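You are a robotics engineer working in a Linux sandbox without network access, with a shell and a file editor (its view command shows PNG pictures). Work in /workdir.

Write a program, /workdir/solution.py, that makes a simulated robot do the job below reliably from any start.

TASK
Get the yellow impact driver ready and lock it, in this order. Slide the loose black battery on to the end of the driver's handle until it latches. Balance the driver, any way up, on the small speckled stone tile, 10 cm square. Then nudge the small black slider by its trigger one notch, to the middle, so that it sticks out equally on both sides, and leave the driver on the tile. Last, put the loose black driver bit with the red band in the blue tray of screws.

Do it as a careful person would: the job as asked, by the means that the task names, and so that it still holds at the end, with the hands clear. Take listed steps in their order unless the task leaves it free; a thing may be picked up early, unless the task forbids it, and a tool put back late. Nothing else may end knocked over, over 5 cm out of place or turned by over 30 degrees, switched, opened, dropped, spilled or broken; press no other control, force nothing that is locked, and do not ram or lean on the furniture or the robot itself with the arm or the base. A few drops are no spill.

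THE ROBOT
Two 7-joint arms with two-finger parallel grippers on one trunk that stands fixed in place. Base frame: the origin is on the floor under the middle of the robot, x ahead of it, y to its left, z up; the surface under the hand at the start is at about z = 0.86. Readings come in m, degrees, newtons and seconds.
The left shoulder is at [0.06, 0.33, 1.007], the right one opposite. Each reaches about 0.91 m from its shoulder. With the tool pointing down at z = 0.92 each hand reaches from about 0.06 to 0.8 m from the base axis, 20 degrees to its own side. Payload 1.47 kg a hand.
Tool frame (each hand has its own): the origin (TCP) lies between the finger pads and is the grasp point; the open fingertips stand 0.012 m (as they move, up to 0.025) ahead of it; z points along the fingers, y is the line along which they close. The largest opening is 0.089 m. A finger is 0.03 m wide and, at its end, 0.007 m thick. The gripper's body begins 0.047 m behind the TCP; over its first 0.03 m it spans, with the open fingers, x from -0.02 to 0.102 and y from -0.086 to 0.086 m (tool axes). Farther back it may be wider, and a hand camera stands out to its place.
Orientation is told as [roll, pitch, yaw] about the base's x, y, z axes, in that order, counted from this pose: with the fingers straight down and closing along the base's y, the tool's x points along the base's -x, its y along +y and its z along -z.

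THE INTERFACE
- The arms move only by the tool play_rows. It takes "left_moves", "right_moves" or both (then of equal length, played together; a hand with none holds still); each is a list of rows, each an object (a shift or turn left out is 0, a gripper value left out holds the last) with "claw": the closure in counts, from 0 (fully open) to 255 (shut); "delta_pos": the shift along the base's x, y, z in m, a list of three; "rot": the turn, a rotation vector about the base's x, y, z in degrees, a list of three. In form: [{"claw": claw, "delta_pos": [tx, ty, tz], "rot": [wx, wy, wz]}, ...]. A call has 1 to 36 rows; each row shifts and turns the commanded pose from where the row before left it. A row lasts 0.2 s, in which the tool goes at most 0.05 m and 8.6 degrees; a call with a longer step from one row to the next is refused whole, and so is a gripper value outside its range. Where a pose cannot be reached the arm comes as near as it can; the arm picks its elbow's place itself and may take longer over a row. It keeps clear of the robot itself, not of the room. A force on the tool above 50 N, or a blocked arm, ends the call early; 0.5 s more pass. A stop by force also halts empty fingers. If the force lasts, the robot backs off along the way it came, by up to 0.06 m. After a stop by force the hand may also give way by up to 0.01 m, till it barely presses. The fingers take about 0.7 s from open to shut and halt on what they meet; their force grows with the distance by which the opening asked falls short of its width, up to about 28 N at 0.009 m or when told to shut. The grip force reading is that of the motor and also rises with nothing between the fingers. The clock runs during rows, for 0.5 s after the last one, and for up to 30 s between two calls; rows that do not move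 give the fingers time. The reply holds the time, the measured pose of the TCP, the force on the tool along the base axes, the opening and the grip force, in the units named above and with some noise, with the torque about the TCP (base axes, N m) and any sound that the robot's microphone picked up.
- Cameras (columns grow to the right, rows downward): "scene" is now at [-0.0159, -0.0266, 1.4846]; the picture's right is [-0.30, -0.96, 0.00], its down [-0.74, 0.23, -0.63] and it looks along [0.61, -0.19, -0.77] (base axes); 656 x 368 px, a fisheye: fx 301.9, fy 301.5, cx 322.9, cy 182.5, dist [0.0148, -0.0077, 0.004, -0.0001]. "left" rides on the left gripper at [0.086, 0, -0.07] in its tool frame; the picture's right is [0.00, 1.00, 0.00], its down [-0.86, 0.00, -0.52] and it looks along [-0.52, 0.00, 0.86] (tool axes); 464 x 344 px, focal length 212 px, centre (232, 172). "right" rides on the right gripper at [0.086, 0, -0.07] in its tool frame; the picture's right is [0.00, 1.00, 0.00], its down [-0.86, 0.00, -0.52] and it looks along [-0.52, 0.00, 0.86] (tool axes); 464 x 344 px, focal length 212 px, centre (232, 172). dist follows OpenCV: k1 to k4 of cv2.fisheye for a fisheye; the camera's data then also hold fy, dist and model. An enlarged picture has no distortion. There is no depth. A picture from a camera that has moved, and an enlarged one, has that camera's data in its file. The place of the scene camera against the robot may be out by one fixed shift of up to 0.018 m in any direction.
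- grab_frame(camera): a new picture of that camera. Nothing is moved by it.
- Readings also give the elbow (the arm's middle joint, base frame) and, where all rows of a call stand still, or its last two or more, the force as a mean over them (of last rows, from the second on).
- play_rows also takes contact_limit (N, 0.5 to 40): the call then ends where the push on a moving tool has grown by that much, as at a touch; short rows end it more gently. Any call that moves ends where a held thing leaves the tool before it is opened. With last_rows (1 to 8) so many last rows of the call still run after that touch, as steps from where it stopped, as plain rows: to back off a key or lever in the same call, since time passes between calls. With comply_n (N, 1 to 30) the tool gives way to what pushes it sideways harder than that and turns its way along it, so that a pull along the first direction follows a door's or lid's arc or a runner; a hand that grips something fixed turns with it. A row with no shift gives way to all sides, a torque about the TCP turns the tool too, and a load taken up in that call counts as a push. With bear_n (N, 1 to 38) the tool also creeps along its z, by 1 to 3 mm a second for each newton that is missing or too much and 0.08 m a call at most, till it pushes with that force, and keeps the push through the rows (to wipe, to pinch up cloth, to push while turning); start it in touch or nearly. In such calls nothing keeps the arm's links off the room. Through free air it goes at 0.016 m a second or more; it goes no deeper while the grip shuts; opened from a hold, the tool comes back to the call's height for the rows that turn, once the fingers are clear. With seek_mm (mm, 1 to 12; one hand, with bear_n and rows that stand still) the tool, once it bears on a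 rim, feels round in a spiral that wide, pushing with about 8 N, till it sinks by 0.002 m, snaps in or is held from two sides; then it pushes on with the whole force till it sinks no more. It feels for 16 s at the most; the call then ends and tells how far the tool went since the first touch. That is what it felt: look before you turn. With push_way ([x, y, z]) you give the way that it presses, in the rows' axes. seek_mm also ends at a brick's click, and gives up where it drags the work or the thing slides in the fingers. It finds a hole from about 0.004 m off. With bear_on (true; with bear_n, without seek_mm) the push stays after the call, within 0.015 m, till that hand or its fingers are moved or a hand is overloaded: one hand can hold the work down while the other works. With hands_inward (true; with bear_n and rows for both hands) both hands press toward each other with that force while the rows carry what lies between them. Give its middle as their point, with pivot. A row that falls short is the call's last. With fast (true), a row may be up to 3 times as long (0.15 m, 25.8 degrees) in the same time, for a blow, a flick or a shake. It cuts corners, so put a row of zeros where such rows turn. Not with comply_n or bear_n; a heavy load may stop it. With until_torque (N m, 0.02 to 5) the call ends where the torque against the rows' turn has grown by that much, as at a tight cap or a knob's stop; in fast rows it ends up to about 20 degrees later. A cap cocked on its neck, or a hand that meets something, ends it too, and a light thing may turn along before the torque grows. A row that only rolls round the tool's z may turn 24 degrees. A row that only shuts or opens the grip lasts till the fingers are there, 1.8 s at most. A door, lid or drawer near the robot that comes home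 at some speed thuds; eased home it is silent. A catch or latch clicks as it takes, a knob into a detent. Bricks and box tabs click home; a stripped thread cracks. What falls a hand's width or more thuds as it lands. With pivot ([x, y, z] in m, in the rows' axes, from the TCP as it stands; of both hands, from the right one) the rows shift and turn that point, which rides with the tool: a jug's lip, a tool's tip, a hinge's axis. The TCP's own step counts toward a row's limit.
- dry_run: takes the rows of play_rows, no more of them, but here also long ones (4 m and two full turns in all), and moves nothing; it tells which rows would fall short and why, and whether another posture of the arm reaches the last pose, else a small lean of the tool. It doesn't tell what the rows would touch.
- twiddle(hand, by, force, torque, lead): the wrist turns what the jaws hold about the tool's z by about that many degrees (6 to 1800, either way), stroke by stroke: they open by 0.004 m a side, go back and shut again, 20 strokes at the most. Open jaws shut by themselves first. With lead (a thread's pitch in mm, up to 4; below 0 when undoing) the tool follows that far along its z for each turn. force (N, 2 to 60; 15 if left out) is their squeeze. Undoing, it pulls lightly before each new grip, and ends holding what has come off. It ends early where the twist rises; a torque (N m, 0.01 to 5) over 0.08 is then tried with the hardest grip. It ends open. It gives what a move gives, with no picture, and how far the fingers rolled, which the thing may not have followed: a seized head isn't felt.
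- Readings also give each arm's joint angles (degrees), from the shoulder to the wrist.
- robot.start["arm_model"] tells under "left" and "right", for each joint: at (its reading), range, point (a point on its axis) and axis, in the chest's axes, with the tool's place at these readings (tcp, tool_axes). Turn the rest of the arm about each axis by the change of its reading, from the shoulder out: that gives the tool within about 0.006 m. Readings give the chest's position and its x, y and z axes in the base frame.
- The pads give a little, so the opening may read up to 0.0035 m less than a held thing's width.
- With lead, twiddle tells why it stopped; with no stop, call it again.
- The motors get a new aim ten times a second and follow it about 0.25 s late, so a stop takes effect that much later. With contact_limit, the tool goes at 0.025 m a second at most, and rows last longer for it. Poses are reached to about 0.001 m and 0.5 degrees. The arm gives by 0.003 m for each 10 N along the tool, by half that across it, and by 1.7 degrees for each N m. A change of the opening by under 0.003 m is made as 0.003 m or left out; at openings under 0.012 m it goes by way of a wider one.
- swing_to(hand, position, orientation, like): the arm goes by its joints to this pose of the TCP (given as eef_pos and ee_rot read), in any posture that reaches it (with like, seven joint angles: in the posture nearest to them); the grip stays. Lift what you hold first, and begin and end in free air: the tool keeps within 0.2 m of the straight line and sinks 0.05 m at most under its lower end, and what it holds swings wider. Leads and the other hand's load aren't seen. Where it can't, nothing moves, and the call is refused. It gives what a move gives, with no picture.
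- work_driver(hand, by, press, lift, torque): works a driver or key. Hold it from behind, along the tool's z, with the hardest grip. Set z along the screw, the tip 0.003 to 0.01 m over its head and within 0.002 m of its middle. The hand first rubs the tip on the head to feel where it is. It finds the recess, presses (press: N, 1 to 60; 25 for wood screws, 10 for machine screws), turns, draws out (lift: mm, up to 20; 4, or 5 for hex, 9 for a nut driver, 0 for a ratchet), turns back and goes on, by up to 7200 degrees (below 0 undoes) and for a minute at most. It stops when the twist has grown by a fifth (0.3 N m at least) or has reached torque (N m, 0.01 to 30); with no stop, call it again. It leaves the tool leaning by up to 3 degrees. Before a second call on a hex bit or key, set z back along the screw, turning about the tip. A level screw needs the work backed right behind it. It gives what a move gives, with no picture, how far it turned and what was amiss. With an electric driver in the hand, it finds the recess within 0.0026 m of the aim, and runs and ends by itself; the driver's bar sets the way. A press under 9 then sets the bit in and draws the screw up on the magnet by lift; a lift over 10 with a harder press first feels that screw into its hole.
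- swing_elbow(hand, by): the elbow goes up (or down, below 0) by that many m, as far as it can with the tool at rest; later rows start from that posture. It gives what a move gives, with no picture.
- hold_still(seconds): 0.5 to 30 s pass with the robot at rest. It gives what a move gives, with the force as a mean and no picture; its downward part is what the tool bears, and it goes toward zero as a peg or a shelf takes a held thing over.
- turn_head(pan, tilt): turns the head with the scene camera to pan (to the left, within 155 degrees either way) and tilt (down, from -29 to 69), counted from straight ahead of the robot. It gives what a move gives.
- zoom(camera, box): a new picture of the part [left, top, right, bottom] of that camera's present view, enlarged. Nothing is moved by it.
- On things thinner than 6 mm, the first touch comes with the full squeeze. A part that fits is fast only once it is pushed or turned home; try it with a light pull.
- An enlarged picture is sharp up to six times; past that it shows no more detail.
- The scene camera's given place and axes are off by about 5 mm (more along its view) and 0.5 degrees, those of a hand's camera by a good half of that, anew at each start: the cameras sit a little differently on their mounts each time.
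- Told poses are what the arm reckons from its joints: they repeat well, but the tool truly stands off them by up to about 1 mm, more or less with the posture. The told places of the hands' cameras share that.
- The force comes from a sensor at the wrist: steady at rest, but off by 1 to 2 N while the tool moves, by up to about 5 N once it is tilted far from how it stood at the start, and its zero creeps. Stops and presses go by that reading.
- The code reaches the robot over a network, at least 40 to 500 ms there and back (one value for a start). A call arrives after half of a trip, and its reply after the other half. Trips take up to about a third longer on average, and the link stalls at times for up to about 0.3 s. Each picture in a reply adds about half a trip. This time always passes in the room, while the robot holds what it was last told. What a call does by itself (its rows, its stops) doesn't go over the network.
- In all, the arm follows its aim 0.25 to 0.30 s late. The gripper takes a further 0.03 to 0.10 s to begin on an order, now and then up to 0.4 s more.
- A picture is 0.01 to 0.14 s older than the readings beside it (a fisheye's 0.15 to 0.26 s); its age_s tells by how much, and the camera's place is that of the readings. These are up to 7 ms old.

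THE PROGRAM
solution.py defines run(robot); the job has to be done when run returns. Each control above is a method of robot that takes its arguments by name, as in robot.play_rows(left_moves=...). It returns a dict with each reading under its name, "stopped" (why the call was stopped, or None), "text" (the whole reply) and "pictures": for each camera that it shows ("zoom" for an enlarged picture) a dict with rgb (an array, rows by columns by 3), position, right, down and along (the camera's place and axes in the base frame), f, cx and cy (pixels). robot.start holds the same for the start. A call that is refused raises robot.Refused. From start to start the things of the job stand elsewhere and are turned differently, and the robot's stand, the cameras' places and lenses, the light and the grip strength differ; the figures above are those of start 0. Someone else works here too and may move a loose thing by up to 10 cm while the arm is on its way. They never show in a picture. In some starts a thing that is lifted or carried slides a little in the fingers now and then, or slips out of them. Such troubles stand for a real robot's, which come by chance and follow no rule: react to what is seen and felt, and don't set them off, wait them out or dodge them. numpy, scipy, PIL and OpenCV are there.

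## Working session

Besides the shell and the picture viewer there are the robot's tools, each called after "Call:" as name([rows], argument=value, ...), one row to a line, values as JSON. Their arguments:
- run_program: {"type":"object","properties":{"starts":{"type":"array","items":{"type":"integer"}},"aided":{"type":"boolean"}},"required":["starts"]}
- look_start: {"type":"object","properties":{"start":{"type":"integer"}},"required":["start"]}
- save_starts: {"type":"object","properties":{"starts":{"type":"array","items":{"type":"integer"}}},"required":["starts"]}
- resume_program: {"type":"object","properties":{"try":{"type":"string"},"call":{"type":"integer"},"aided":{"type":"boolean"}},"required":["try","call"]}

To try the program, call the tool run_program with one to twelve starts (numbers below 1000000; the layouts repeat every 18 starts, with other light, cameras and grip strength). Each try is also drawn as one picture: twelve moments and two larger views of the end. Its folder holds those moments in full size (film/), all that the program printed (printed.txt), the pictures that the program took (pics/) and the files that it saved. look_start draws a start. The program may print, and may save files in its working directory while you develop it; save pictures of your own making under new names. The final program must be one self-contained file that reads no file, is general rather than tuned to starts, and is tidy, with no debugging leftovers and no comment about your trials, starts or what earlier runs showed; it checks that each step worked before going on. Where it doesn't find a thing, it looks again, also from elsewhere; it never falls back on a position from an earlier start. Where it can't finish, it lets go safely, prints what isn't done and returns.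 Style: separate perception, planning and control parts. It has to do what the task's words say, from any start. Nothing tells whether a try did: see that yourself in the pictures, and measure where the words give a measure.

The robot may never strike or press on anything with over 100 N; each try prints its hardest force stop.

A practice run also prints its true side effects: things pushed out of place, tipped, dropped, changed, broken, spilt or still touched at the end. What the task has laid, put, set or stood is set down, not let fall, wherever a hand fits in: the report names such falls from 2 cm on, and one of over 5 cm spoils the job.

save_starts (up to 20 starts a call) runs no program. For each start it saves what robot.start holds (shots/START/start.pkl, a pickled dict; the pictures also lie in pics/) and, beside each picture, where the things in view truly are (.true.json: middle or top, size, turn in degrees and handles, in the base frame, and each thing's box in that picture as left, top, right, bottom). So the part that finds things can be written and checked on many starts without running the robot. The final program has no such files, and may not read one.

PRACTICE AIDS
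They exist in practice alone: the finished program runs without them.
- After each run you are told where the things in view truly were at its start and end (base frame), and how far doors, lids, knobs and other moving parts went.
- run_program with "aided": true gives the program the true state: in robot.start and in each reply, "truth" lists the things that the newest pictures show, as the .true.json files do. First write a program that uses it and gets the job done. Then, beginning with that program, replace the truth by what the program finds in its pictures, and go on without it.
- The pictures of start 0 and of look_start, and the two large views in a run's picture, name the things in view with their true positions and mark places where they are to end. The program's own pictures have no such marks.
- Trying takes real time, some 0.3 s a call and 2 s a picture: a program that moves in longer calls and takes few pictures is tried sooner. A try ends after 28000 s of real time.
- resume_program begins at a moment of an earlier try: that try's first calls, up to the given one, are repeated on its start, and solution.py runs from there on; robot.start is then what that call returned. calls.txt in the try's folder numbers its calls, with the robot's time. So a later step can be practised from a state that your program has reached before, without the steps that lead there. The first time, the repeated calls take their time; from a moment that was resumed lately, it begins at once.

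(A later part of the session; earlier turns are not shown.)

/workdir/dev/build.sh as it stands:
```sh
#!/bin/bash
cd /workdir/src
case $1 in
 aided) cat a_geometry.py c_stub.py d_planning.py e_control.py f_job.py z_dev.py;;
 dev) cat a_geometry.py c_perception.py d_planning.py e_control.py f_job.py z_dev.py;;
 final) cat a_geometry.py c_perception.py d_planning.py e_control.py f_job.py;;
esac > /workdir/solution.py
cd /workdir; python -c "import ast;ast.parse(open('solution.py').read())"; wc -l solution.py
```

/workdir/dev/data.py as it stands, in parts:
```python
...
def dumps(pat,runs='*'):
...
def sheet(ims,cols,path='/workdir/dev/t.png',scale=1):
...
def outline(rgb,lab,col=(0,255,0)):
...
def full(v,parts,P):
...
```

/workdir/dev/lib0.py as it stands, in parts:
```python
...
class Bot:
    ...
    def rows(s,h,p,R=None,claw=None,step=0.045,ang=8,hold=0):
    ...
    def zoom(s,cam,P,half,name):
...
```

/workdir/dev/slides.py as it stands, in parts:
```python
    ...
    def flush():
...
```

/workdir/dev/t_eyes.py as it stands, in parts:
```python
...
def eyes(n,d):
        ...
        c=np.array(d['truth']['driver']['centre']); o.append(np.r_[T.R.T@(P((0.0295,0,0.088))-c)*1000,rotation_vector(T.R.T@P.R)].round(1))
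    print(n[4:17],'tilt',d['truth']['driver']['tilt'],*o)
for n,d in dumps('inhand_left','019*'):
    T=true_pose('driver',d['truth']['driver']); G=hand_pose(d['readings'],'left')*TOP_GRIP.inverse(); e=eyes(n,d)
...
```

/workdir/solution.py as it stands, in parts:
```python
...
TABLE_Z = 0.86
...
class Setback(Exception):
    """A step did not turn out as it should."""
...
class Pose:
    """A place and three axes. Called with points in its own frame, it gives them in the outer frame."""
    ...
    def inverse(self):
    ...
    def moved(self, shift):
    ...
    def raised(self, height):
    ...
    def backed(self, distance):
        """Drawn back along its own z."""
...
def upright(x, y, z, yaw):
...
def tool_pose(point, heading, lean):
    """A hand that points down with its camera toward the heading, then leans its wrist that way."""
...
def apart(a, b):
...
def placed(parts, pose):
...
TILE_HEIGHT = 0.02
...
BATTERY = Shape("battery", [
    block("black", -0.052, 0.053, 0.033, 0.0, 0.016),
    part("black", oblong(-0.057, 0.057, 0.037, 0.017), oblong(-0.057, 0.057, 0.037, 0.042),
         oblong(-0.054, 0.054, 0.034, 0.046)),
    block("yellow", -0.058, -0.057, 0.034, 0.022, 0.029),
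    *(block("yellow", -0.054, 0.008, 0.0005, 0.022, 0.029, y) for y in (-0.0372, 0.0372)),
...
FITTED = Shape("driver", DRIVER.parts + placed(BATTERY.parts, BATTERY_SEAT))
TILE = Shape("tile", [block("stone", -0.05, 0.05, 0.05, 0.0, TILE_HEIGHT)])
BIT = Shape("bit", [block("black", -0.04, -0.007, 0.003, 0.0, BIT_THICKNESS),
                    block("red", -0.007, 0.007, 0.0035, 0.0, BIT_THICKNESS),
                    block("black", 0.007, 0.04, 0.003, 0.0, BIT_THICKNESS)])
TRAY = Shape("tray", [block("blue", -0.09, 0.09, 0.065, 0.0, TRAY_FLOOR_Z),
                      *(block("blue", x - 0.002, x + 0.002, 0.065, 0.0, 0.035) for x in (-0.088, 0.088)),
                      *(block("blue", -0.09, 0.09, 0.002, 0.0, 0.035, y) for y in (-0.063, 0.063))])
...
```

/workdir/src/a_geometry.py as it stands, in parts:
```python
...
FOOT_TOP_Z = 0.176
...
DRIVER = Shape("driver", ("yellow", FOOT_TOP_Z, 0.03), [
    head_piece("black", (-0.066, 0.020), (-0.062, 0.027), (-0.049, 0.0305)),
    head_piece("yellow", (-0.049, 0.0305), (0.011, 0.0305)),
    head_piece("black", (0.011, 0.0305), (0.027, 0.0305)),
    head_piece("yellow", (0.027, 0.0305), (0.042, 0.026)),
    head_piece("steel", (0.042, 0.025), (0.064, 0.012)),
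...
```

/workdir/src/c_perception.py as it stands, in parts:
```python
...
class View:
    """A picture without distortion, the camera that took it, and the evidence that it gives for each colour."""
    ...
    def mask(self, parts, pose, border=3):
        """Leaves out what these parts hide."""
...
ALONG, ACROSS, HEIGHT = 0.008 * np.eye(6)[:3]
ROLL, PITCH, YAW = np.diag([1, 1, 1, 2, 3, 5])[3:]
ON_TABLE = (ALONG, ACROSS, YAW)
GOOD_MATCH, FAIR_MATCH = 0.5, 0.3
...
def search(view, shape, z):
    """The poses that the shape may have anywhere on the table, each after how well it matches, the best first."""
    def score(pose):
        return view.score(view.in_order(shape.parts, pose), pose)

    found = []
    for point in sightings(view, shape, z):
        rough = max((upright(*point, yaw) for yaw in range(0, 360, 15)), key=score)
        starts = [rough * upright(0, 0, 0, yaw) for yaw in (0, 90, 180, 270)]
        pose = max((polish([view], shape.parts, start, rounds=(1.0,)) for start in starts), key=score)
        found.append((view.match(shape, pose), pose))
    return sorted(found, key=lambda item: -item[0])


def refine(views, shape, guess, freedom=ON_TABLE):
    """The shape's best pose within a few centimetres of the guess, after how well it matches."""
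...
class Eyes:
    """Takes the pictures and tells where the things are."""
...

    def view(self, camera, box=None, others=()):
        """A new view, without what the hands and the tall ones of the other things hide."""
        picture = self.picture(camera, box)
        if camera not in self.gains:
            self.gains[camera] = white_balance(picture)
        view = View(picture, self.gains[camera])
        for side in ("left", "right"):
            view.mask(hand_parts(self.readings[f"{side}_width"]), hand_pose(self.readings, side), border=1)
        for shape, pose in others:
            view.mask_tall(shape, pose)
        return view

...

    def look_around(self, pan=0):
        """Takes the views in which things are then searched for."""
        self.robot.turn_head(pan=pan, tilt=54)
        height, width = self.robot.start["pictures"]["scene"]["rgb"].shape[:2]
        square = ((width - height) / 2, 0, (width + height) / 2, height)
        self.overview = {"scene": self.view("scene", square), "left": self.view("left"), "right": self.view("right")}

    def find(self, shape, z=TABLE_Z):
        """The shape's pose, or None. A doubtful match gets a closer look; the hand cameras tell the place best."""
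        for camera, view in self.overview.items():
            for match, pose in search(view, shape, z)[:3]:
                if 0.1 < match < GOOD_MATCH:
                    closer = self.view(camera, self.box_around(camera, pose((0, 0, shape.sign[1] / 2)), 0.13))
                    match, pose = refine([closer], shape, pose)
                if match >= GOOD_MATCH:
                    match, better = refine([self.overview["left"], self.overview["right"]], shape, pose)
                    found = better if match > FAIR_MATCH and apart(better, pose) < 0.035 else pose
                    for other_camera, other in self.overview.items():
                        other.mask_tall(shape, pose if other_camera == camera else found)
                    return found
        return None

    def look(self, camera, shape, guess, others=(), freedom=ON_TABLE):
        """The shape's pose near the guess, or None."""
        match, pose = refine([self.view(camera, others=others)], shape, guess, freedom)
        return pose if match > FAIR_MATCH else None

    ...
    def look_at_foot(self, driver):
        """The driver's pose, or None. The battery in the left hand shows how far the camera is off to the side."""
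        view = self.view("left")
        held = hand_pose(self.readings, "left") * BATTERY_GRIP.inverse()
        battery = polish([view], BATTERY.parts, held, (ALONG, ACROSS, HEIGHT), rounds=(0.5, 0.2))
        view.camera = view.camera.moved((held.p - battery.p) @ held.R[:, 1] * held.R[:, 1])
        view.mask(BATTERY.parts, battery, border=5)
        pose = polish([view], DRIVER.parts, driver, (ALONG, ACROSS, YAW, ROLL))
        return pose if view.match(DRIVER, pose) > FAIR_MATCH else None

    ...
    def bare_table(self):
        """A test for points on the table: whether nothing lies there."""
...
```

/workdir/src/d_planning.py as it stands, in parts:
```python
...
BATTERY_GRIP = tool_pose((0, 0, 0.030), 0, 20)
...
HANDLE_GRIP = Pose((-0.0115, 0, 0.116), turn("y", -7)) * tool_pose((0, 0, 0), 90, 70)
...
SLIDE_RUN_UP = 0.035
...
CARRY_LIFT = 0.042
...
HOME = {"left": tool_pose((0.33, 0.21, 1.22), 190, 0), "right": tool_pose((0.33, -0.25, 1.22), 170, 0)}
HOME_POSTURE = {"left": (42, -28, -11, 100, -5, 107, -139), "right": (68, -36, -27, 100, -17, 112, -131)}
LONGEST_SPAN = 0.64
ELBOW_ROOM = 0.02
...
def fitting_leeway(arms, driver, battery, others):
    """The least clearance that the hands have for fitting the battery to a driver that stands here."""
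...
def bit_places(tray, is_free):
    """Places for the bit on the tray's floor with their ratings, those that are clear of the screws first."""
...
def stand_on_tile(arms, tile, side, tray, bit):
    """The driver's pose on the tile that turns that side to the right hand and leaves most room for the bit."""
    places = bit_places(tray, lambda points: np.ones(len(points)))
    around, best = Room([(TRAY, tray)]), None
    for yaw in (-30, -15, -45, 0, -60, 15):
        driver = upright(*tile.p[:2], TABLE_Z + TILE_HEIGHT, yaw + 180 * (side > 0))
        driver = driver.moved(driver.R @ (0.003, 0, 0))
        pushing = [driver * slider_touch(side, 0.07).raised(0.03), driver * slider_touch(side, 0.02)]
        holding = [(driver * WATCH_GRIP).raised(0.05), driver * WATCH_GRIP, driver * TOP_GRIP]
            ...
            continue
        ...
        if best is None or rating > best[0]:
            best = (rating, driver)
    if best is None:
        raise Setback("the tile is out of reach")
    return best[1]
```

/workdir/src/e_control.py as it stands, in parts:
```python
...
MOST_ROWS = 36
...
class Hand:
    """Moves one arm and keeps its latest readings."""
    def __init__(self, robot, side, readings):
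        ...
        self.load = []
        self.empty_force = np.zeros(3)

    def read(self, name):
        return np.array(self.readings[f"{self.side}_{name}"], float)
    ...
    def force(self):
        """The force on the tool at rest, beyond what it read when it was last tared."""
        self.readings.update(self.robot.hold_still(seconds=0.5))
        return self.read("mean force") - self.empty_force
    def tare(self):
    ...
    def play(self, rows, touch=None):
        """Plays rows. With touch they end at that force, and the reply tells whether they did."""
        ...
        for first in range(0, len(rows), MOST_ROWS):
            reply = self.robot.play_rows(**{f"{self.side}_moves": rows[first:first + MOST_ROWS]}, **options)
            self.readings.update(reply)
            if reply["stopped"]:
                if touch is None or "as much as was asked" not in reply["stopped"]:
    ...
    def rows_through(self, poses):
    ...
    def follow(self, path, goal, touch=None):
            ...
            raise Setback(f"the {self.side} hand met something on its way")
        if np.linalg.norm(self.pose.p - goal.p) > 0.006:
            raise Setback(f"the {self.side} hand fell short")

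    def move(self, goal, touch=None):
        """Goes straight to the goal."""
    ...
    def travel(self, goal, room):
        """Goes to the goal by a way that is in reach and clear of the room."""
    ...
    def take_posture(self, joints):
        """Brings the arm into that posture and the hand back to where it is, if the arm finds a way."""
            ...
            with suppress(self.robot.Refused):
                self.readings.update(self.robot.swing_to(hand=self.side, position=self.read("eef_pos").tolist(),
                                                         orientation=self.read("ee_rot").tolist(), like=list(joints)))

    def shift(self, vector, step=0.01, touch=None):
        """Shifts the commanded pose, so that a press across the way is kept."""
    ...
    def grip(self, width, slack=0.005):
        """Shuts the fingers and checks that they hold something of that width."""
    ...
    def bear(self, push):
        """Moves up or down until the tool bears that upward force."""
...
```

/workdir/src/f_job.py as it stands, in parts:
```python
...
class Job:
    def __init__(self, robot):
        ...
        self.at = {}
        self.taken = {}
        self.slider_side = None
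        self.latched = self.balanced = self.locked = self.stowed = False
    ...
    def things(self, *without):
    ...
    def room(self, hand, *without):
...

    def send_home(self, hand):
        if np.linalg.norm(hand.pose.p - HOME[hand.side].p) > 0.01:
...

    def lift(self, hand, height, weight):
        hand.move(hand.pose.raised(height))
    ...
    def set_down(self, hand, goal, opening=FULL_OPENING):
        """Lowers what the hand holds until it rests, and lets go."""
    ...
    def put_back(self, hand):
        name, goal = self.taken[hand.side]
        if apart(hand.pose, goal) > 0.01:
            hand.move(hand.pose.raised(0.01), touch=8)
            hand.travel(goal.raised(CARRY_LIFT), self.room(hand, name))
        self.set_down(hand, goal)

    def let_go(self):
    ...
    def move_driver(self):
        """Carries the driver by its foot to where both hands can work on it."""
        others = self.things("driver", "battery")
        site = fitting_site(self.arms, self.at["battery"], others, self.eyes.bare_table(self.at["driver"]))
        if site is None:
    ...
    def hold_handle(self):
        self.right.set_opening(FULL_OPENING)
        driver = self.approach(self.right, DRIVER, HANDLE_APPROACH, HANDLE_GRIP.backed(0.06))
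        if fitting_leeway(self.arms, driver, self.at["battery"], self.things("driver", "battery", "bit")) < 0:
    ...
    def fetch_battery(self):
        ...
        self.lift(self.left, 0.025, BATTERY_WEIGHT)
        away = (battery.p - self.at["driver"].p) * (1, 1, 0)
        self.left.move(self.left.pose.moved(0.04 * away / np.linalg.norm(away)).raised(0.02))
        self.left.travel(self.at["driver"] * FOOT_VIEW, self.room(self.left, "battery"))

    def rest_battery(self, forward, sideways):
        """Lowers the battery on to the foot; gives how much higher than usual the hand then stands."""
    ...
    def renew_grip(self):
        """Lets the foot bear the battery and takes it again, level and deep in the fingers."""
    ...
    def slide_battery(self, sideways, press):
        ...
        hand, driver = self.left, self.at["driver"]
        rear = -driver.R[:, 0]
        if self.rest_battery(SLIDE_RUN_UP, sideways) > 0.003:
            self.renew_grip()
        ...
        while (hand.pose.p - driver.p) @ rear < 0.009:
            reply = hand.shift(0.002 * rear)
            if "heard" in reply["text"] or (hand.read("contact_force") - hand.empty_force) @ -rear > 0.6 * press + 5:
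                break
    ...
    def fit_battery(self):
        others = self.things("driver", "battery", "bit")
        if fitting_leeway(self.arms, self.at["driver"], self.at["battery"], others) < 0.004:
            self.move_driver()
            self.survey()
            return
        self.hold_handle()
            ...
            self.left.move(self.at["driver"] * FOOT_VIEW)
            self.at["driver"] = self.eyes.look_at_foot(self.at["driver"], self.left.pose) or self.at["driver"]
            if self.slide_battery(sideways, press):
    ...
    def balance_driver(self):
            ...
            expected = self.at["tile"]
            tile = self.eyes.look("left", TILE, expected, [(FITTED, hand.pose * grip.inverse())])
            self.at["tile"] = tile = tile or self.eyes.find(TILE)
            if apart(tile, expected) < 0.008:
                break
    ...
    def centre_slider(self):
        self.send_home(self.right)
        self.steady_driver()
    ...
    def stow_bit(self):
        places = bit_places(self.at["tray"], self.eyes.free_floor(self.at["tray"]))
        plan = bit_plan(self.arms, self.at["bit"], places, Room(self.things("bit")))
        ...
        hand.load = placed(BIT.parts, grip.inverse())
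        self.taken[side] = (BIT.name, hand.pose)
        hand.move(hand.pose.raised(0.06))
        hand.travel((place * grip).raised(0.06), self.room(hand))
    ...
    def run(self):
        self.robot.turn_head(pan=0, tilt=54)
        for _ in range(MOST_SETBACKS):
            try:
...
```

```bash
cd /workdir; python - <<'E'
s=open('/workdir/src/c_perception.py').read()
s=s.replace('''ROLL, PITCH, YAW = np.diag([1, 1, 1, 2, 3, 5])[3:]
''','''PITCH, YAW = np.array([0, 0, 0, 0, 3, 0]), np.array([0, 0, 0, 0, 0, 5])
ROLL_ABOUT_FOOT = np.array([0, FOOT_TOP_Z * np.radians(3), 0, 3, 0, 0])
''').replace("(ALONG, ACROSS, YAW, ROLL))","(ALONG, ACROSS, YAW, ROLL_ABOUT_FOOT))")
open('/workdir/src/c_perception.py','w').write(s)
s=open('/workdir/dev/t_eyes.py').read()
s=s.replace("    print(n[4:17],'tilt',d['truth']['driver']['tilt'],*o)","    print(n[4:17],'tilt',d['truth']['driver']['tilt'],*o)\n    if n[4:16] in('start16/d006','start16/d007','start11/d009'): v=eyes(n,d).view('left'); ims+=[outline(v.rgb,full(v,DRIVER.parts,P))]").replace("rng=np","ims=[];rng=np")
s=s[:s.index("for n,d in dumps('inhand")]+"sheet(ims,3,scale=1.25)\n"
open('/workdir/dev/t_eyes2.py','w').write(s)
E
python dev/t_eyes2.py
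```

```text
start0/d006_f tilt 0 [ 1.9  1.8 -0.   0.3  0.   0.3] [ 2.   2.2 -0.   0.6  0.   0.2]
start11/d009_ tilt 0 [-0.9  0.2 -0.  -1.1  0.   2.2] [-1.   0.1 -0.  -1.2 -0.   1.1]
start16/d006_ tilt 0 [ 1.6  0.3 -0.  -0.5  0.  -0. ] [ 1.4  1.4  0.   0.2 -0.   0.5]
start16/d007_ tilt 5 [ 3.5 -1.7 -0.1  3.1 -0.   0. ] [ 3.5 -1.8 -0.1  3.1  0.  -0. ]
start16/d008_ tilt 4 [ 2.8 -0.7 -0.1  2.9 -0.1  0.2] [ 2.7 -0.1 -0.2  3.3  0.   0. ]
start16/d009_ tilt 4 [ 2.9 -0.8 -0.1  3.  -0.   0.2] [ 3.  -0.8 -0.1  3.   0.  -0.1]
start16/d010_ tilt 3 [ 2.7 -0.8 -0.1  2.4  0.  -0.1] [ 2.6 -0.6 -0.1  2.5  0.1  0.6]
start2/d006_f tilt 0 [-3.6  0.2 -0.   0.2  0.   1.3] [-3.3 -0.3  0.  -0.3 -0.   0.7]
start4/d006_f tilt 0 [-1.9  0.4 -0.   0.3  0.   0.3] [-1.9  0.6 -0.   0.5  0.   0.9]
start4/d007_f tilt 0 [-1.3  0.1 -0.   0.   0.   0.8] [-1.3 -0.1 -0.  -0.   0.   0.7]
start8/d006_f tilt 0 [-3.1  1.   0.  -0.5 -0.   0.6] [-2.5  1.1 -0.  -0.4  0.  -0.4]
```

View /workdir/dev/t.png

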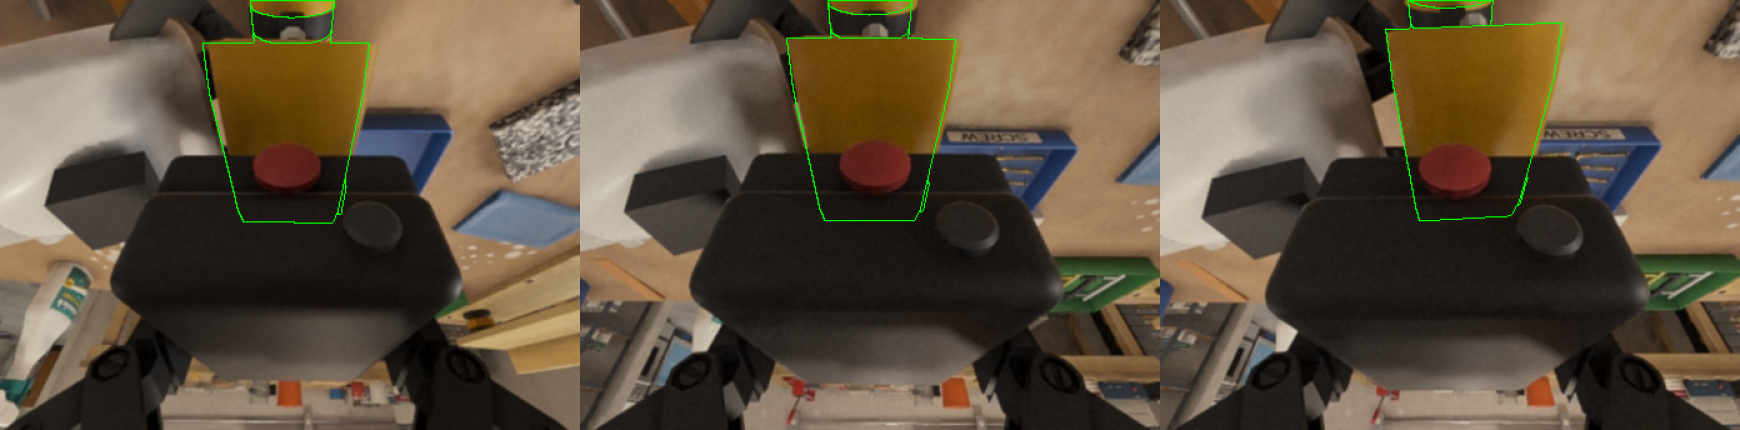

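```bash
cd /workdir; for r in 019_start2 019_start0 019_start16 019_start4; do echo "#### $r"; awk '/== slide_battery/{c++} c>=1&&c<=1' runs/$r/log.txt | head -34 | sed -E 's/ q\[[^]]*\]//; s/ h-?[0-9]+//; s/, /,/g' | cut -c1-150 | awk '/== take/{exit} {print}' | head -27; done
```

```text
#### 019_start2
== slide_battery [0,10]
  52.2 l n3 p[0.3849,-0.0499,1.0961] F[-0.5,0.5,-5.0] M[-0.09,-0.13,-0.02] w0.0739  
  57.7 l n26 p[0.3851,-0.0506,1.0661] F[0.0,0.3,-3.2] M[-0.11,-0.1,0.0] w0.0739  stopped in row 23 (left hand): the force on the tool changed by as mu
  59.2 l n3 p[0.4059,-0.0499,1.066] F[0.1,0.0,-3.8] M[-0.11,-0.18,0.01] w0.0739  
  61.5 l n1 p[0.4055,-0.0502,1.0659] F[-0.7,0.4,-0.8] M[-0.19,-0.1,0.0] w0.0739  
  64.0 l n1 p[0.4055,-0.0503,1.0659] F[-0.5,1.0,3.6] M[0.0,-0.41,0.04] w0.0739  
  66.3 l n1 p[0.4061,-0.0509,1.0661] F[-4.2,2.3,6.0] M[0.06,0.19,-0.02] w0.0739  
  67.4 l n1 p[0.4081,-0.0513,1.0661] F[-1.7,0.5,3.4] M[0.04,-0.19,0.04] w0.0739  
  68.5 l n1 p[0.4094,-0.0514,1.0658] F[-4.4,1.2,4.5] M[0.03,0.0,0.03] w0.0739  
  69.5 l n1 p[0.4122,-0.0515,1.0658] F[-3.6,-0.1,4.3] M[0.08,0.18,0.04] w0.0739  
  70.6 l n1 p[0.4141,-0.0514,1.0661] F[-2.6,-0.5,2.9] M[0.03,-0.28,0.0] w0.0739  
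  71.6 l n1 p[0.416,-0.0511,1.0659] F[-2.4,-0.5,1.8] M[-0.17,-0.3,-0.03] w0.0739  
  72.7 l n1 p[0.4178,-0.051,1.0659] F[-3.9,0.5,3.2] M[-0.09,-0.26,-0.01] w0.0739  
  73.7 l n1 p[0.4201,-0.0505,1.0661] F[-3.7,2.2,4.5] M[0.01,-0.01,-0.1] w0.0739 ['heard: snap'] 
  76.1 l n1 p[0.4205,-0.05,1.0662] F[-3.2,1.3,2.2] M[-0.14,-0.21,0.02] w0.0739  
  78.5 l n1 p[0.4205,-0.0504,1.0662] F[-3.3,1.1,-0.1] M[-0.09,-0.27,0.06] w0.0739  
  80.9 l n1 p[0.4207,-0.0497,1.0664] F[-2.9,0.1,-2.4] M[-0.17,-0.33,0.14] w0.0739  
  83.3 l n1 p[0.4207,-0.0501,1.0664] F[-3.7,1.2,-3.7] M[-0.14,-0.27,0.12] w0.0739  
  85.6 l n1 p[0.4208,-0.0498,1.0664] F[-3.3,0.6,-5.2] M[-0.2,-0.15,-0.02] w0.0739  
  88.0 l n1 p[0.4208,-0.0502,1.0664] F[-3.6,0.6,-7.4] M[-0.23,-0.48,0.08] w0.0739  
  90.4 l n1 p[0.4208,-0.0498,1.0664] F[-3.5,0.0,-8.9] M[-0.2,-0.31,0.03] w0.0739  
  94.1 l n1 p[0.4209,-0.0498,1.0664] F[-2.9,-0.1,-9.6] M[-0.25,-0.45,0.19] w0.0739  
  96.5 l n1 p[0.4211,-0.0504,1.0664] F[-6.1,2.5,-6.0] M[0.01,-0.31,-0.05] w0.0739  
  98.9 l n1 p[0.4211,-0.0501,1.0664] F[-6.0,1.8,-2.7] M[0.14,0.09,-0.07] w0.0739  
 101.2 l n1 p[0.4211,-0.05,1.0664] F[-4.8,1.0,-3.1] M[-0.07,-0.22,-0.06] w0.0739  
 103.6 l n1 p[0.4211,-0.0501,1.0664] F[-5.0,1.6,-1.7] M[-0.07,-0.21,0.02] w0.0739  
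 107.0 l n1 p[0.421,-0.05,1.0664] F[-0.1,0.1,-0.7] M[-0.03,-0.04,0.01] w0.0804  
#### 019_start0
== slide_battery [0,10]
  43.8 l n3 p[0.4355,-0.1484,1.0961] F[0.0,-0.3,-4.8] M[0.05,-0.04,0.02] w0.0739  
  48.5 l n26 p[0.4353,-0.1488,1.07] F[0.0,-0.2,-2.6] M[-0.02,-0.07,0.0] w0.0739  stopped in row 21 (left hand): the force on the tool changed by as mu
== renew_grip []
  49.4 l n1 p[0.4352,-0.1484,1.0774] F[0.1,-0.4,-4.2] M[0.05,0.0,0.01] w0.0739  
  50.3 l n1 p[0.4525,-0.1499,1.0783] F[-0.5,-0.2,-3.8] M[0.02,-0.07,0.0] w0.0739  
  52.6 l n14 p[0.4527,-0.1497,1.0708] F[-0.3,-0.1,-2.5] M[0.05,0.02,0.0] w0.0739  stopped in row 8 (left hand): the force on the tool changed by as mu
  54.6 l n1 p[0.4528,-0.1496,1.0708] F[-0.8,0.3,-1.3] M[0.05,0.01,0.01] w0.0739  
  56.8 l n1 p[0.4527,-0.1494,1.0696] F[-0.1,0.2,0.0] M[-0.01,-0.03,-0.01] w0.0803  
  57.6 l n1 p[0.4525,-0.1485,1.0659] F[0.2,-0.1,-0.3] M[0.02,0.0,0.01] w0.0803  
  59.2 l n1 p[0.4526,-0.1494,1.0665] F[0.7,-0.3,-0.1] M[0.04,0.05,0.02] w0.0739  
  60.2 l n1 p[0.4525,-0.1492,1.0718] F[-0.3,0.3,-5.3] M[0.0,-0.06,0.0] w0.0739  
  61.1 l n1 p[0.4357,-0.1485,1.0736] F[0.4,0.0,-4.2] M[0.03,0.04,0.0] w0.0739  
  63.4 l n11 p[0.4357,-0.149,1.0663] F[0.0,-0.7,-2.5] M[0.05,-0.04,0.03] w0.0739  stopped in row 9 (left hand): the force on the tool changed by as mu
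  64.7 l n3 p[0.4563,-0.1488,1.0664] F[-0.6,0.1,-3.0] M[0.07,-0.06,0.03] w0.0739  
  66.7 l n1 p[0.4563,-0.1489,1.0663] F[-0.7,0.2,0.6] M[-0.01,-0.11,0.0] w0.0739  
  68.6 l n1 p[0.4562,-0.1489,1.0664] F[0.4,0.0,3.3] M[0.12,-0.09,-0.03] w0.0739  
  70.6 l n1 p[0.4561,-0.1489,1.0664] F[-0.1,0.3,5.0] M[0.18,0.13,0.02] w0.0739  
  72.6 l n1 p[0.4568,-0.1492,1.0663] F[-1.1,0.6,5.0] M[0.21,0.1,0.08] w0.0739  
  73.4 l n1 p[0.4583,-0.1494,1.0664] F[-2.5,0.3,4.7] M[-0.02,0.21,-0.05] w0.0739  
  74.3 l n1 p[0.4601,-0.1497,1.0664] F[-2.6,-0.3,4.7] M[0.01,-0.03,0.04] w0.0739  
  75.5 l n1 p[0.4614,-0.1499,1.0643] F[0.4,-0.1,-4.2] M[0.02,0.04,-0.02] w0.0744  stopped in row 1 (left hand): the force on the tool passed its limit
!! the left hand was stopped in row 1 (left hand): the force on the tool passed its limit at 50 N (the readings are from after the stop); the commande
run fit_battery g slide_battery shift play play
== let_go []
  76.5 l n1 p[0.4611,-0.1498,1.0763] F[-0.2,-0.1,-4.5] M[0.02,-0.05,-0.01] w0.0744  
!! the left hand has no free way
#### 019_start16
== slide_battery [0,10]
  48.0 l n3 p[0.3847,-0.1497,1.0964] F[-0.5,0.0,-4.9] M[0.0,-0.12,0.0] w0.0741  
  53.6 l n26 p[0.3859,-0.1495,1.0655] F[-0.3,-0.1,-3.1] M[-0.05,-0.16,-0.02] w0.0741  stopped in row 24 (left hand): the force on the tool changed by 
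  54.9 l n3 p[0.4061,-0.1495,1.0655] F[-1.5,0.2,-2.8] M[0.07,-0.15,0.02] w0.0741  
  57.1 l n1 p[0.4061,-0.1497,1.0655] F[-0.6,-0.3,0.0] M[-0.07,-0.09,0.02] w0.0741  
  59.2 l n1 p[0.4059,-0.1498,1.0655] F[-0.1,0.0,3.5] M[0.08,-0.17,-0.05] w0.0741  
  61.4 l n1 p[0.4059,-0.1498,1.0655] F[-0.5,0.4,4.8] M[0.07,-0.09,0.0] w0.0741  
  63.6 l n1 p[0.4067,-0.1499,1.0656] F[-2.0,1.1,6.3] M[0.06,-0.01,-0.01] w0.0741  
  64.5 l n1 p[0.4072,-0.1505,1.0655] F[-4.5,1.5,5.7] M[0.24,0.03,0.05] w0.0741  
  65.5 l n1 p[0.4088,-0.1504,1.0655] F[-3.5,0.1,4.6] M[0.16,-0.08,0.08] w0.0741  
  67.0 l n1 p[0.4117,-0.1515,1.0662] F[-2.7,-2.5,5.4] M[-0.27,0.07,-0.02] w0.0741  
  67.9 l n1 p[0.4125,-0.1523,1.0661] F[-4.1,-2.6,5.1] M[-0.19,0.07,-0.01] w0.0741  
  68.9 l n1 p[0.4151,-0.1515,1.0661] F[-3.2,-2.1,5.3] M[-0.18,0.21,0.0] w0.0741  
  69.8 l n1 p[0.4161,-0.1524,1.066] F[-4.3,-2.1,5.4] M[-0.2,0.24,-0.02] w0.0741  
  70.8 l n1 p[0.4183,-0.1517,1.0656] F[-4.5,-1.5,5.3] M[-0.25,0.25,-0.04] w0.0741  
  71.7 l n1 p[0.4204,-0.152,1.0655] F[-4.0,-0.6,5.5] M[-0.28,0.27,-0.06] w0.0741  
  72.7 l n1 p[0.423,-0.1516,1.0655] F[-4.2,-1.1,5.4] M[-0.18,0.25,-0.06] w0.0741  
  73.6 l n1 p[0.4253,-0.1517,1.0655] F[-3.9,-0.5,4.9] M[-0.22,0.19,-0.07] w0.0741  
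  74.6 l n1 p[0.4266,-0.1516,1.0654] F[-4.4,-0.5,4.4] M[-0.22,0.15,-0.08] w0.0741  
  75.5 l n1 p[0.4287,-0.1516,1.0651] F[-4.4,-0.6,4.1] M[-0.19,0.11,-0.06] w0.0741  
  76.5 l n1 p[0.4311,-0.1513,1.0653] F[-4.1,-0.9,4.2] M[-0.16,0.14,-0.02] w0.0741  
  78.7 l n1 p[0.4317,-0.1509,1.0653] F[-3.7,-0.5,2.1] M[-0.17,0.02,-0.05] w0.0741  
  80.8 l n1 p[0.4325,-0.1502,1.0657] F[-3.3,-0.7,1.4] M[-0.11,0.02,-0.05] w0.0741  
  83.0 l n1 p[0.4337,-0.1494,1.0656] F[-1.6,-0.1,-2.2] M[-0.03,-0.05,-0.02] w0.0741  
  85.2 l n1 p[0.4338,-0.1497,1.0661] F[-0.8,0.0,-4.4] M[0.0,-0.13,-0.01] w0.0741  
  87.3 l n1 p[0.4344,-0.1499,1.067] F[-0.2,0.5,-4.3] M[-0.08,-0.05,-0.04] w0.0741  
  89.5 l n1 p[0.4345,-0.1499,1.0685] F[-0.4,0.0,-4.3] M[0.01,-0.07,-0.01] w0.0741  
#### 019_start4
== slide_battery [0,10]
  49.7 l n3 p[0.3849,-0.099,1.096] F[0.0,0.0,-4.4] M[0.0,-0.01,-0.01] w0.0741  
  55.1 l n26 p[0.3851,-0.0999,1.066] F[0.3,-0.5,-2.5] M[-0.04,-0.02,0.0] w0.0741  stopped in row 23 (left hand): the force on the tool changed by as m
  56.5 l n3 p[0.4057,-0.0996,1.0661] F[-0.2,0.1,-3.0] M[-0.03,0.0,0.0] w0.0741  
  58.7 l n1 p[0.4059,-0.0996,1.0662] F[-0.1,0.4,0.4] M[0.0,0.06,-0.03] w0.0741  
  60.9 l n1 p[0.4057,-0.0996,1.0661] F[0.3,0.4,3.8] M[0.0,0.07,-0.01] w0.0741  
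  63.1 l n1 p[0.4057,-0.0996,1.0661] F[0.3,0.6,5.1] M[0.05,0.13,0.0] w0.0741  
  65.3 l n1 p[0.4063,-0.0998,1.0661] F[-3.3,1.6,6.3] M[0.14,0.28,-0.01] w0.0741  
  66.3 l n1 p[0.407,-0.1002,1.066] F[-3.8,2.2,6.2] M[0.18,0.09,0.06] w0.0741  
  67.2 l n1 p[0.4089,-0.1004,1.066] F[-3.3,0.3,5.8] M[0.12,0.21,0.04] w0.0741  
  68.2 l n1 p[0.4107,-0.1008,1.066] F[-4.1,1.1,5.9] M[0.07,0.09,0.02] w0.0741  
  69.2 l n1 p[0.4124,-0.1008,1.066] F[-3.7,0.8,5.1] M[0.08,0.13,-0.01] w0.0741  
  70.2 l n1 p[0.415,-0.1012,1.066] F[-3.3,0.1,4.7] M[0.07,0.11,0.02] w0.0741  
  71.1 l n1 p[0.4169,-0.1009,1.066] F[-3.1,-0.5,4.1] M[-0.15,-0.04,-0.1] w0.0741  
  72.2 l n1 p[0.4191,-0.1011,1.0661] F[-2.6,-0.3,3.8] M[-0.15,-0.11,-0.09] w0.0741  
  73.2 l n1 p[0.4212,-0.1013,1.066] F[-2.9,0.3,4.7] M[-0.11,-0.17,-0.03] w0.0741  
  74.1 l n1 p[0.4233,-0.1009,1.066] F[-3.4,-0.2,5.1] M[-0.13,0.2,-0.09] w0.0741  
  75.1 l n1 p[0.4249,-0.101,1.0658] F[-4.1,0.2,5.0] M[0.06,-0.14,0.02] w0.0741  
  76.1 l n1 p[0.4271,-0.1013,1.066] F[-3.8,0.6,5.2] M[0.11,-0.13,0.06] w0.0741  
  77.0 l n1 p[0.4292,-0.1011,1.0659] F[-3.5,1.0,4.8] M[0.03,-0.15,0.02] w0.0741  
  79.2 l n1 p[0.4302,-0.1007,1.0658] F[-2.6,-0.9,2.2] M[-0.1,-0.07,-0.04] w0.0741  
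  81.5 l n1 p[0.4307,-0.0996,1.066] F[-1.9,-1.2,0.4] M[-0.21,-0.11,-0.08] w0.0741  
  83.7 l n1 p[0.4314,-0.0999,1.0662] F[-1.0,-0.2,-1.8] M[-0.01,-0.01,-0.02] w0.0741  
  85.8 l n1 p[0.4317,-0.0998,1.0665] F[0.1,-0.1,-4.4] M[0.01,0.01,-0.01] w0.0741  
  88.1 l n1 p[0.4317,-0.0999,1.0688] F[0.1,-0.1,-4.3] M[0.02,0.02,-0.01] w0.0741  
  90.3 l n1 p[0.4321,-0.0998,1.0695] F[0.0,-0.1,-4.3] M[0.02,0.0,-0.02] w0.0741  
  92.5 l n1 p[0.4314,-0.0996,1.071] F[0.5,0.1,-4.2] M[-0.01,0.05,-0.02] w0.0741  
```

```bash
cd /workdir; cat dev/exp_tol.py | head -50; for r in runs/00[4-9]* runs/01[0-7]*; do echo "## $r $(wc -l < $r/printed.txt)"; grep -n -i -E "snap|slide_battery|click" $r/printed.txt | head -8 | cut -c1-170; done
```

```text
def tr(b):
    T=b.r.grab_frame(camera='scene')['truth']; o={}
    for t in T:
        if t['name']=='yellow impact driver': o['d']=t
        if t['name']=='yellow impact driver battery': o['b']=t
    print('   rel',np.round(np.array(o['b']['centre'])-o['d']['centre'],4),'yaw',o['b']['yaw'],o['d']['yaw'],'tilt',o['b']['tilt'],o['d']['tilt'],'drv',o['d']['centre'])
    return o
def attempt(b,dy,dyaw,x0=-0.045,press=1,pitch=0,roll=0):
    print('=== attempt',dy,dyaw,x0,press,pitch,roll)
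    R=rpy2R([roll,-20+pitch,dyaw-0.7])
    b.move('left',[0.4705+x0,-0.1493+dy,1.078],R)
    r=step(b,'left',[0,0,-0.016],n=4,contact_limit=3)
    b.cmd['left']=(np.array([0.4705+x0,-0.1493+dy,b.meas('left')[0][2]-0.001*press]),R)
    step(b,'left',[0,0,-0.001*press])
    tr(b)
    d=-x0-0.010
    r=step(b,'left',[d,0,0],n=4)
    for i in range(9):
        if extra(r) or r['left_contact_force'][0]<-10: break
        r=step(b,'left',[0.002,0,0])
    tr(b)
    if extra(r): return True
    step(b,'left',[-0.005,0,0.008]); b.cmd['left']=b.meas('left')
    return False
## runs/004_start0 25
## runs/005_start0 37
## runs/006_start0 25
20:l [0.4536, -0.1501, 1.0769] [-0.1, 0.0, -0.2] FL [-2.3, -0.1, 3.0] ML [-0.15, -0.03, -0.05] FR [1.7, -1.8, 1.3] 0.0739 None ['heard: snap']
## runs/007_start0 116
1:l [0.4542, -0.1503, 1.0794] [0.0, -0.1, -0.1] FL [-2.0, -0.1, 4.6] ML [0.01, 0.19, 0.04] FR [2.7, -1.3, 1.2] 0.0739 None ['heard: snap']
## runs/008_start0 29
## runs/009_start0 100
97:l [0.4711, -0.1484, 1.0727] [0.0, -20.0, -0.8] FL [-1.4, -0.8, -0.5] ML [0.05, -0.03, -0.02] FR [2.5, -0.9, 2.7] 0.0739 None ['heard: snap']
## runs/010_start0 24
## runs/011_start0 36
11:l [0.4697, -0.1496, 1.0715] [-0.1, -19.2, -0.6] FL [-0.8, 0.0, 0.1] ML [0.05, 0.35, -0.04] FR [0.3, -1.7, 3.4] 0.0739 None ['heard: snap']
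## runs/012_start0 31
## runs/013_start0 18
## runs/014_start5 8
## runs/015_start5 20
## runs/016_start5 4
## runs/017_start13 23
## runs/017_start5 6
## runs/017_start6 7
## runs/017_start7 4
```

```bash
cd /workdir; python - <<'E'
def sub(path,*pairs):
    s=open(path).read()
    for a,b in zip(pairs[::2],pairs[1::2]):
        assert s.count(a)==1,(path,a,s.count(a)); s=s.replace(a,b)
    open(path,'w').write(s)
open('/workdir/dev/sub.py','w').write('''def sub(path,*pairs):
    path='/workdir/src/'+path; s=open(path).read()
    for a,b in zip(pairs[::2],pairs[1::2]):
        assert s.count(a)==1,(path,a,s.count(a)); s=s.replace(a,b)
    open(path,'w').write(s)
''')
exec(open('/workdir/dev/sub.py').read())
sub('c_perception.py',
'''    def look_around(self, pan=0):''','''    def look_around(self, pan=0, others=()):''',
'''        self.overview = {"scene": self.view("scene", square), "left": self.view("left"), "right": self.view("right")}
''','''        self.overview = {camera: self.view(camera, box, others)
                         for camera, box in (("scene", square), ("left", None), ("right", None))}
''',
'''    def find(self, shape, z=TABLE_Z):''','''    def find(self, shape, z=TABLE_Z, last=None):''',
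'''            for match, pose in search(view, shape, z)[:3]:
''','''            candidates = search(view, shape, z) + ([refine([view], shape, last)] if last else [])
            for match, pose in sorted(candidates, key=lambda item: -item[0])[:3]:
''',
'''each after how well it matches, the best first."""''','''each after how well it matches."""''',
'''    return sorted(found, key=lambda item: -item[0])
''','''    return found
''',
'''    def view(self, camera, box=None, others=()):''','''    def view(self, camera, box=None, others=(), hands=("left", "right")):''',
'''        for side in ("left", "right"):
            view.mask(hand_parts''','''        for side in hands:
            view.mask(hand_parts''',
'''        view = self.view("left")
        held''','''        view = self.view("left", hands=("left",))
        held''',
'''        match, pose = refine([self.view(camera, others=others)], shape, guess, freedom)''','''        match, pose = refine([self.view(camera, others=others, hands=(camera,))], shape, guess, freedom)''')
sub('e_control.py',
'''        self.empty_force = np.zeros(3)

''','''        self.way_back = []
        self.empty_force = np.zeros(3)
        self.heard_snap = False

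    def note(self, reply):
        self.readings.update(reply)
        self.heard_snap |= "snap" in reply["text"] or "click" in reply["text"]
        return reply

''',
'''        self.readings.update(self.robot.hold_still(seconds=0.5))''','''        self.note(self.robot.hold_still(seconds=0.5))''',
'''            reply = self.robot.play_rows(**{f"{self.side}_moves": rows[first:first + MOST_ROWS]}, **options)
            self.readings.update(reply)
''','''            reply = self.note(self.robot.play_rows(**{f"{self.side}_moves": rows[first:first + MOST_ROWS]}, **options))
''',
'''        if np.linalg.norm(self.pose.p - goal.p) > 0.006:
            raise''','''        if 0.003 < np.linalg.norm(self.pose.p - goal.p) < 0.02:
            self.play(self.rows_through([goal]), touch or 8)
        if np.linalg.norm(self.pose.p - goal.p) > 0.006:
            raise''',
'''                self.readings.update(self.robot.swing_to(hand=self.side, position=self.read("eef_pos").tolist(),
                                                         orientation=self.read("ee_rot").tolist(), like=list(joints)))''',
'''                self.note(self.robot.swing_to(hand=self.side, position=self.read("eef_pos").tolist(),
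                                              orientation=self.read("ee_rot").tolist(), like=list(joints)))''')
sub('d_planning.py',
'''            best = (rating, driver)
    if best is None:''','''            best = (rating, driver)
        if rating > 0.08:
            break
    if best is None:''',
'''LONGEST_SPAN''' + ''' = 0.64''','''LOOKOUTS = ((0, HOME),
            (20, {"left": tool_pose((0.3, 0.06, 1.2), 205, 0), "right": tool_pose((0.42, -0.3, 1.22), 200, 10)}),
            (-20, {"left": tool_pose((0.42, 0.3, 1.22), 160, 10), "right": tool_pose((0.3, -0.1, 1.2), 155, 0)}))
LONGEST_SPAN = 0.64''')
s=open('/workdir/src/f_job.py').read()
a=s.index('    def send_home'); b=s.index('    def lift(')
s=s[:a]+'''    def send(self, hand, goal):
        if np.linalg.norm(hand.pose.p - goal.p) > 0.01:
            hand.travel(goal, self.room(hand))
        if goal is HOME[hand.side]:
            hand.take_posture(HOME_POSTURE[hand.side])

    def survey(self, *needed):
        """Takes both hands out of the way, the higher one first, and finds the things; at need from elsewhere."""
        found = {}
        for pan, poses in LOOKOUTS:
            for hand in sorted(self.hands.values(), key=lambda hand: -hand.pose.p[2]):
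                self.send(hand, poses[hand.side])
            self.eyes.look_around(pan)
            for shape in (self.driver_shape, BATTERY, TILE, TRAY, BIT):
                if not (shape is BATTERY and self.latched):
                    z = TABLE_Z + TILE_HEIGHT * (shape is FITTED and self.balanced)
                    pose = self.eyes.find(shape, z, self.at.get(shape.name))
                    if pose is not None:
                        found[shape.name] = self.at[shape.name] = pose
            missing = [name for name in ("driver", "tile", "tray", *needed) if name not in found]
            if not missing:
                self.at = found
                return
        raise Setback(f"the {missing[0]} cannot be found")

    def approach(self, hand, shape, *stages, freedom=ON_TABLE):
        """Brings the hand to poses in the thing's frame, one after the other, and looks again at each."""
        hand.travel(self.at[shape.name] * stages[0], self.room(hand))
        others = [] if shape.name == "driver" else self.things(shape.name)
        for stage in stages:
            expected = self.at[shape.name]
            hand.move(expected * stage)
            seen = self.eyes.look(hand.side, shape, expected, others, freedom)
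            if seen is None or apart(seen, expected) > 0.03:
                raise Setback(f"the {shape.name} is not where it was")
            self.at[shape.name] = seen
        hand.move(seen * stages[-1])
        return seen

    # ------------------------------------------------------------------------------------------ taking and setting down

    def take(self, hand, shape, grip, width):
        """Goes straight to the grip and shuts the hand on the thing."""
        goal = self.at[shape.name] * grip
        hand.move(goal, touch=5)
        hand.tare()
        hand.grip(width)
        hand.load = placed(shape.parts, grip.inverse())
        hand.way_back = [goal.raised(CARRY_LIFT), goal]
        self.carried_name = shape.name

'''+s[b:]
open('/workdir/src/f_job.py','w').write(s)
sub('f_job.py',
'        self.taken = {}\n','        self.carried_name = None\n',
'''        name, goal = self.taken[hand.side]
        if apart(hand.pose, goal) > 0.01:
            hand.move(hand.pose.raised(0.01), touch=8)
            hand.travel(goal.raised(CARRY_LIFT), self.room(hand, name))
        self.set_down(hand, goal)
''','''        first, *between, goal = hand.way_back
        if apart(hand.pose, goal) > 0.01:
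            hand.move(hand.pose.raised(0.012), touch=8)
            hand.travel(first, self.room(hand, self.carried_name))
            for pose in between:
                hand.move(pose, touch=6)
        self.set_down(hand, goal)
''',
'self.eyes.bare_table(self.at["driver"])','self.eyes.bare_table()',
'HANDLE_APPROACH, HANDLE_GRIP.backed(0.06))','HANDLE_APPROACH, HANDLE_GRIP.backed(0.06), freedom=(ALONG, ACROSS))',
'''        away = (battery.p - self.at["driver"].p) * (1, 1, 0)
        self.left.move(self.left.pose.moved(0.04 * away / np.linalg.norm(away)).raised(0.02))
''','''        away = (battery.p - self.at["driver"].p) * (1, 1, 0)
        aside = self.left.pose.moved(0.04 * away / np.linalg.norm(away)).raised(0.02)
        self.left.way_back = [aside, self.left.pose, battery * BATTERY_GRIP]
        self.left.move(aside)
''',
'''            if "heard" in reply["text"] or (hand''','''            if hand.heard_snap or (hand''','            reply = hand.shift(0.002 * rear)','            hand.shift(0.002 * rear)',
'''        rear = -driver.R[:, 0]
''','''        rear, hand.heard_snap = -driver.R[:, 0], False
''',
'''        others = self.things("driver", "battery", "bit")
        if fitting_leeway(self.arms, self.at["driver"], self.at["battery"], others) < 0.004:
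            self.move_driver()
            self.survey()
''','''        if "battery" not in self.at:
            self.survey("battery")
        others = self.things("driver", "battery", "bit")
        if fitting_leeway(self.arms, self.at["driver"], self.at["battery"], others) < 0.004:
            self.move_driver()
            self.survey("battery")
''',
'self.eyes.look_at_foot(self.at["driver"], self.left.pose)','self.eyes.look_at_foot(self.at["driver"])',
'''            tile = self.eyes.look("left", TILE, expected, [(FITTED, hand.pose * grip.inverse())])
            self.at["tile"] = tile = tile or self.eyes.find(TILE)
''','''            in_hand = [(FITTED, hand.pose * grip.inverse())]
            tile = self.eyes.look("left", TILE, expected, in_hand)
            if tile is None:
                self.eyes.look_around(others=in_hand)
                tile = self.eyes.find(TILE)
            if tile is None:
                raise Setback("the tile is not where it was")
            self.at["tile"] = tile
''',
'self.send_home(self.right)','self.send(self.right, HOME["right"])',
'''        places = bit_places(self.at["tray"], self.eyes.free''','''        if "bit" not in self.at:
            self.survey("bit")
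        places = bit_places(self.at["tray"], self.eyes.free''',
'''        self.taken[side] = (BIT.name, hand.pose)
''','''        hand.way_back, self.carried_name = [hand.pose.raised(0.05), hand.pose], BIT.name
''',
'''        self.survey()
        inside''','''        self.survey("bit")
        inside''',
'''        self.robot.turn_head(pan=0, tilt=54)
''','')
E
cat > src/z_dev.py <<'E'

# ---- DEV
import traceback,time,pickle
LOG=open('log.txt','w'); TRUTH={}; NP=[0]
NAMES={'driver':'yellow impact driver','battery':'yellow impact driver battery','tile':'black countertop sample','tray':'screw tray','bit':'driver bit','slider':'yellow impact driver direction slider'}
def log(*a): LOG.write(' '.join(str(x) for x in a).replace(', ',',')+'\n'); LOG.flush()
def true_pose(name):
    t=TRUTH[name]; c=np.array(t['centre']); P=upright(c[0],c[1],t['foot_top_z'][0],t['yaw'])
    return P*Pose((-0.0295,0,0)) if name=='driver' else P
_note=Hand.note
def note(self,r):
    _note(self,r); P=self.pose
    ex=[l for l in r['text'].split('\n') if l.startswith('heard')]; fr=sys._getframe(1).f_code.co_name
    if fr=='force' and not ex and not VERBOSE[0]: return r
    log('%6.1f %s %s p%s F%s M%s w%.4f'%(r['time_s'],self.side[0],fr[0],P.p.round(4).tolist(),(self.read('mean force') if fr=='force' else self.read('contact_force')).tolist(),self.read('moment').tolist(),self.opening),ex or '',(r['stopped'] or '')[:130].replace('the force on the tool changed by as much as was asked','TOUCH')[:(45 if 'as was asked' in (r['stopped'] or '') else 130)])
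    return r
import sys
VERBOSE=[0]
Hand.note=note
def picture(self,camera,box=None):
    r=self.robot.grab_frame(camera=camera) if box is None else self.robot.zoom(camera=camera,box=[int(e) for e in box])
    for t in r.get('truth',[]):
        for k,v in NAMES.items():
            if t['name']==v: TRUTH[k]=t
    p=r['pictures'][camera if box is None else 'zoom']; NP[0]+=1
    who=sys._getframe(2).f_code.co_name
    pickle.dump(dict(p=p,camera=camera,gain=self.gains.get(camera),truth=dict(TRUTH),readings={k:v for k,v in self.readings.items() if k.startswith(('left_','right_'))}),open('p%03d_%s_%s.pkl'%(NP[0],who.strip('<>'),camera),'wb'))
    return p
Eyes.picture=picture
def _show(x):
    if isinstance(x,Pose): return '%s/%.1f'%(x.p.round(4).tolist(),x.yaw)+(' tilt%s'%np.degrees(x.R[2,:2]).round(1).tolist() if x.R[2,2]<0.99999 else '')
    if isinstance(x,(float,np.floating)): return '%.4f'%x
    return str(getattr(x,'name',getattr(x,'side',x if isinstance(x,(int,str,bool,type(None))) else '')))
def _wrap(cls,name,after):
    f=getattr(cls,name)
    def g(self,*a,**k):
        if not after: log('==',name,*[_show(x) for x in a if not isinstance(x,Pose)])
        t=time.process_time(); r=f(self,*a,**k)
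        if after: log('  see#%d'%NP[0],name,*[_show(x) for x in a if not isinstance(x,(Pose,float))],'->',_show(r),MATCH[-1:] if name!='slider_offset' else TRUTH.get('slider',{}).get('now',''))
        if name in('slide_battery','renew_grip'): print('  ',name,a,r)
        return r
    setattr(cls,name,g)
MATCH=[]; _match=View.match
def match(self,*a):
    m=_match(self,*a); MATCH.append(round(float(m),2)); return m
View.match=match
for _n in 'survey approach take lift set_down put_back let_go move_driver hold_handle fetch_battery renew_grip slide_battery balance_driver steady_driver nudge_slider stow_bit'.split(): _wrap(Job,_n,0)
for _n in 'find look look_in_hand look_at_foot slider_offset'.split(): _wrap(Eyes,_n,1)
def trouble(self,e):
    log('!!',e); log(' '.join(l.split(', in ')[-1] for l in traceback.format_exc().split('\n') if l.startswith('  File')))
    self.n_trouble=getattr(self,'n_trouble',0)+1
    if self.n_trouble>=MAXT: raise SystemExit
Job.trouble=trouble
MAXT=6
def run(robot):
    try: Job(robot).run()
    except SystemExit: print('gave up')
E
cat > dev/exp_latch.py <<'E'

def slide_battery(self, sideways, press):
    hand, driver = self.left, self.at["driver"]
    rear, hand.heard_snap = -driver.R[:, 0], False
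    if self.rest_battery(SLIDE_RUN_UP, sideways) > 0.003:
        self.renew_grip(); self.rest_battery(SLIDE_RUN_UP, sideways)
    def rel():
        self.eyes.picture('left'); d=true_pose('driver'); return d.inverse()(TRUTH['battery']['centre'])-(0,0,0.199),TRUTH['driver']['tilt'],TRUTH['battery']['tilt']
    VERBOSE[0]=1
    for target in (0.006,0.003,0.0,-0.003):
        hand.bear(-2)
        r=rel()[0]; hand.shift((r[0]-target)*rear); r=rel(); log('AT',r); out=[]
        for F in (4,8,12,16,21):
            if hand.heard_snap: break
            hand.bear(F-4); f=hand.force(); out.append((round(f@-rear,1),round(f[2]+4,1)))
        print('at',(r[0]*1000).round(1),r[1:],np.array(out).tolist(),hand.heard_snap)
        if hand.heard_snap: raise SystemExit
    for k in range(6):
        hand.shift(-0.002*rear); f=hand.force(); print('back',(rel()[0]*1000).round(1),f.round(1),hand.heard_snap)
        if hand.heard_snap: raise SystemExit
    for k in range(8):
        hand.shift(0.002*rear); f=hand.force(); print('fwd',(rel()[0]*1000).round(1),f.round(1),hand.heard_snap)
        if hand.heard_snap: break
    raise SystemExit
Job.slide_battery=slide_battery
E
bash dev/build.sh dev; cat dev/exp_latch.py >> solution.py
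```

```text
1440 solution.py
```

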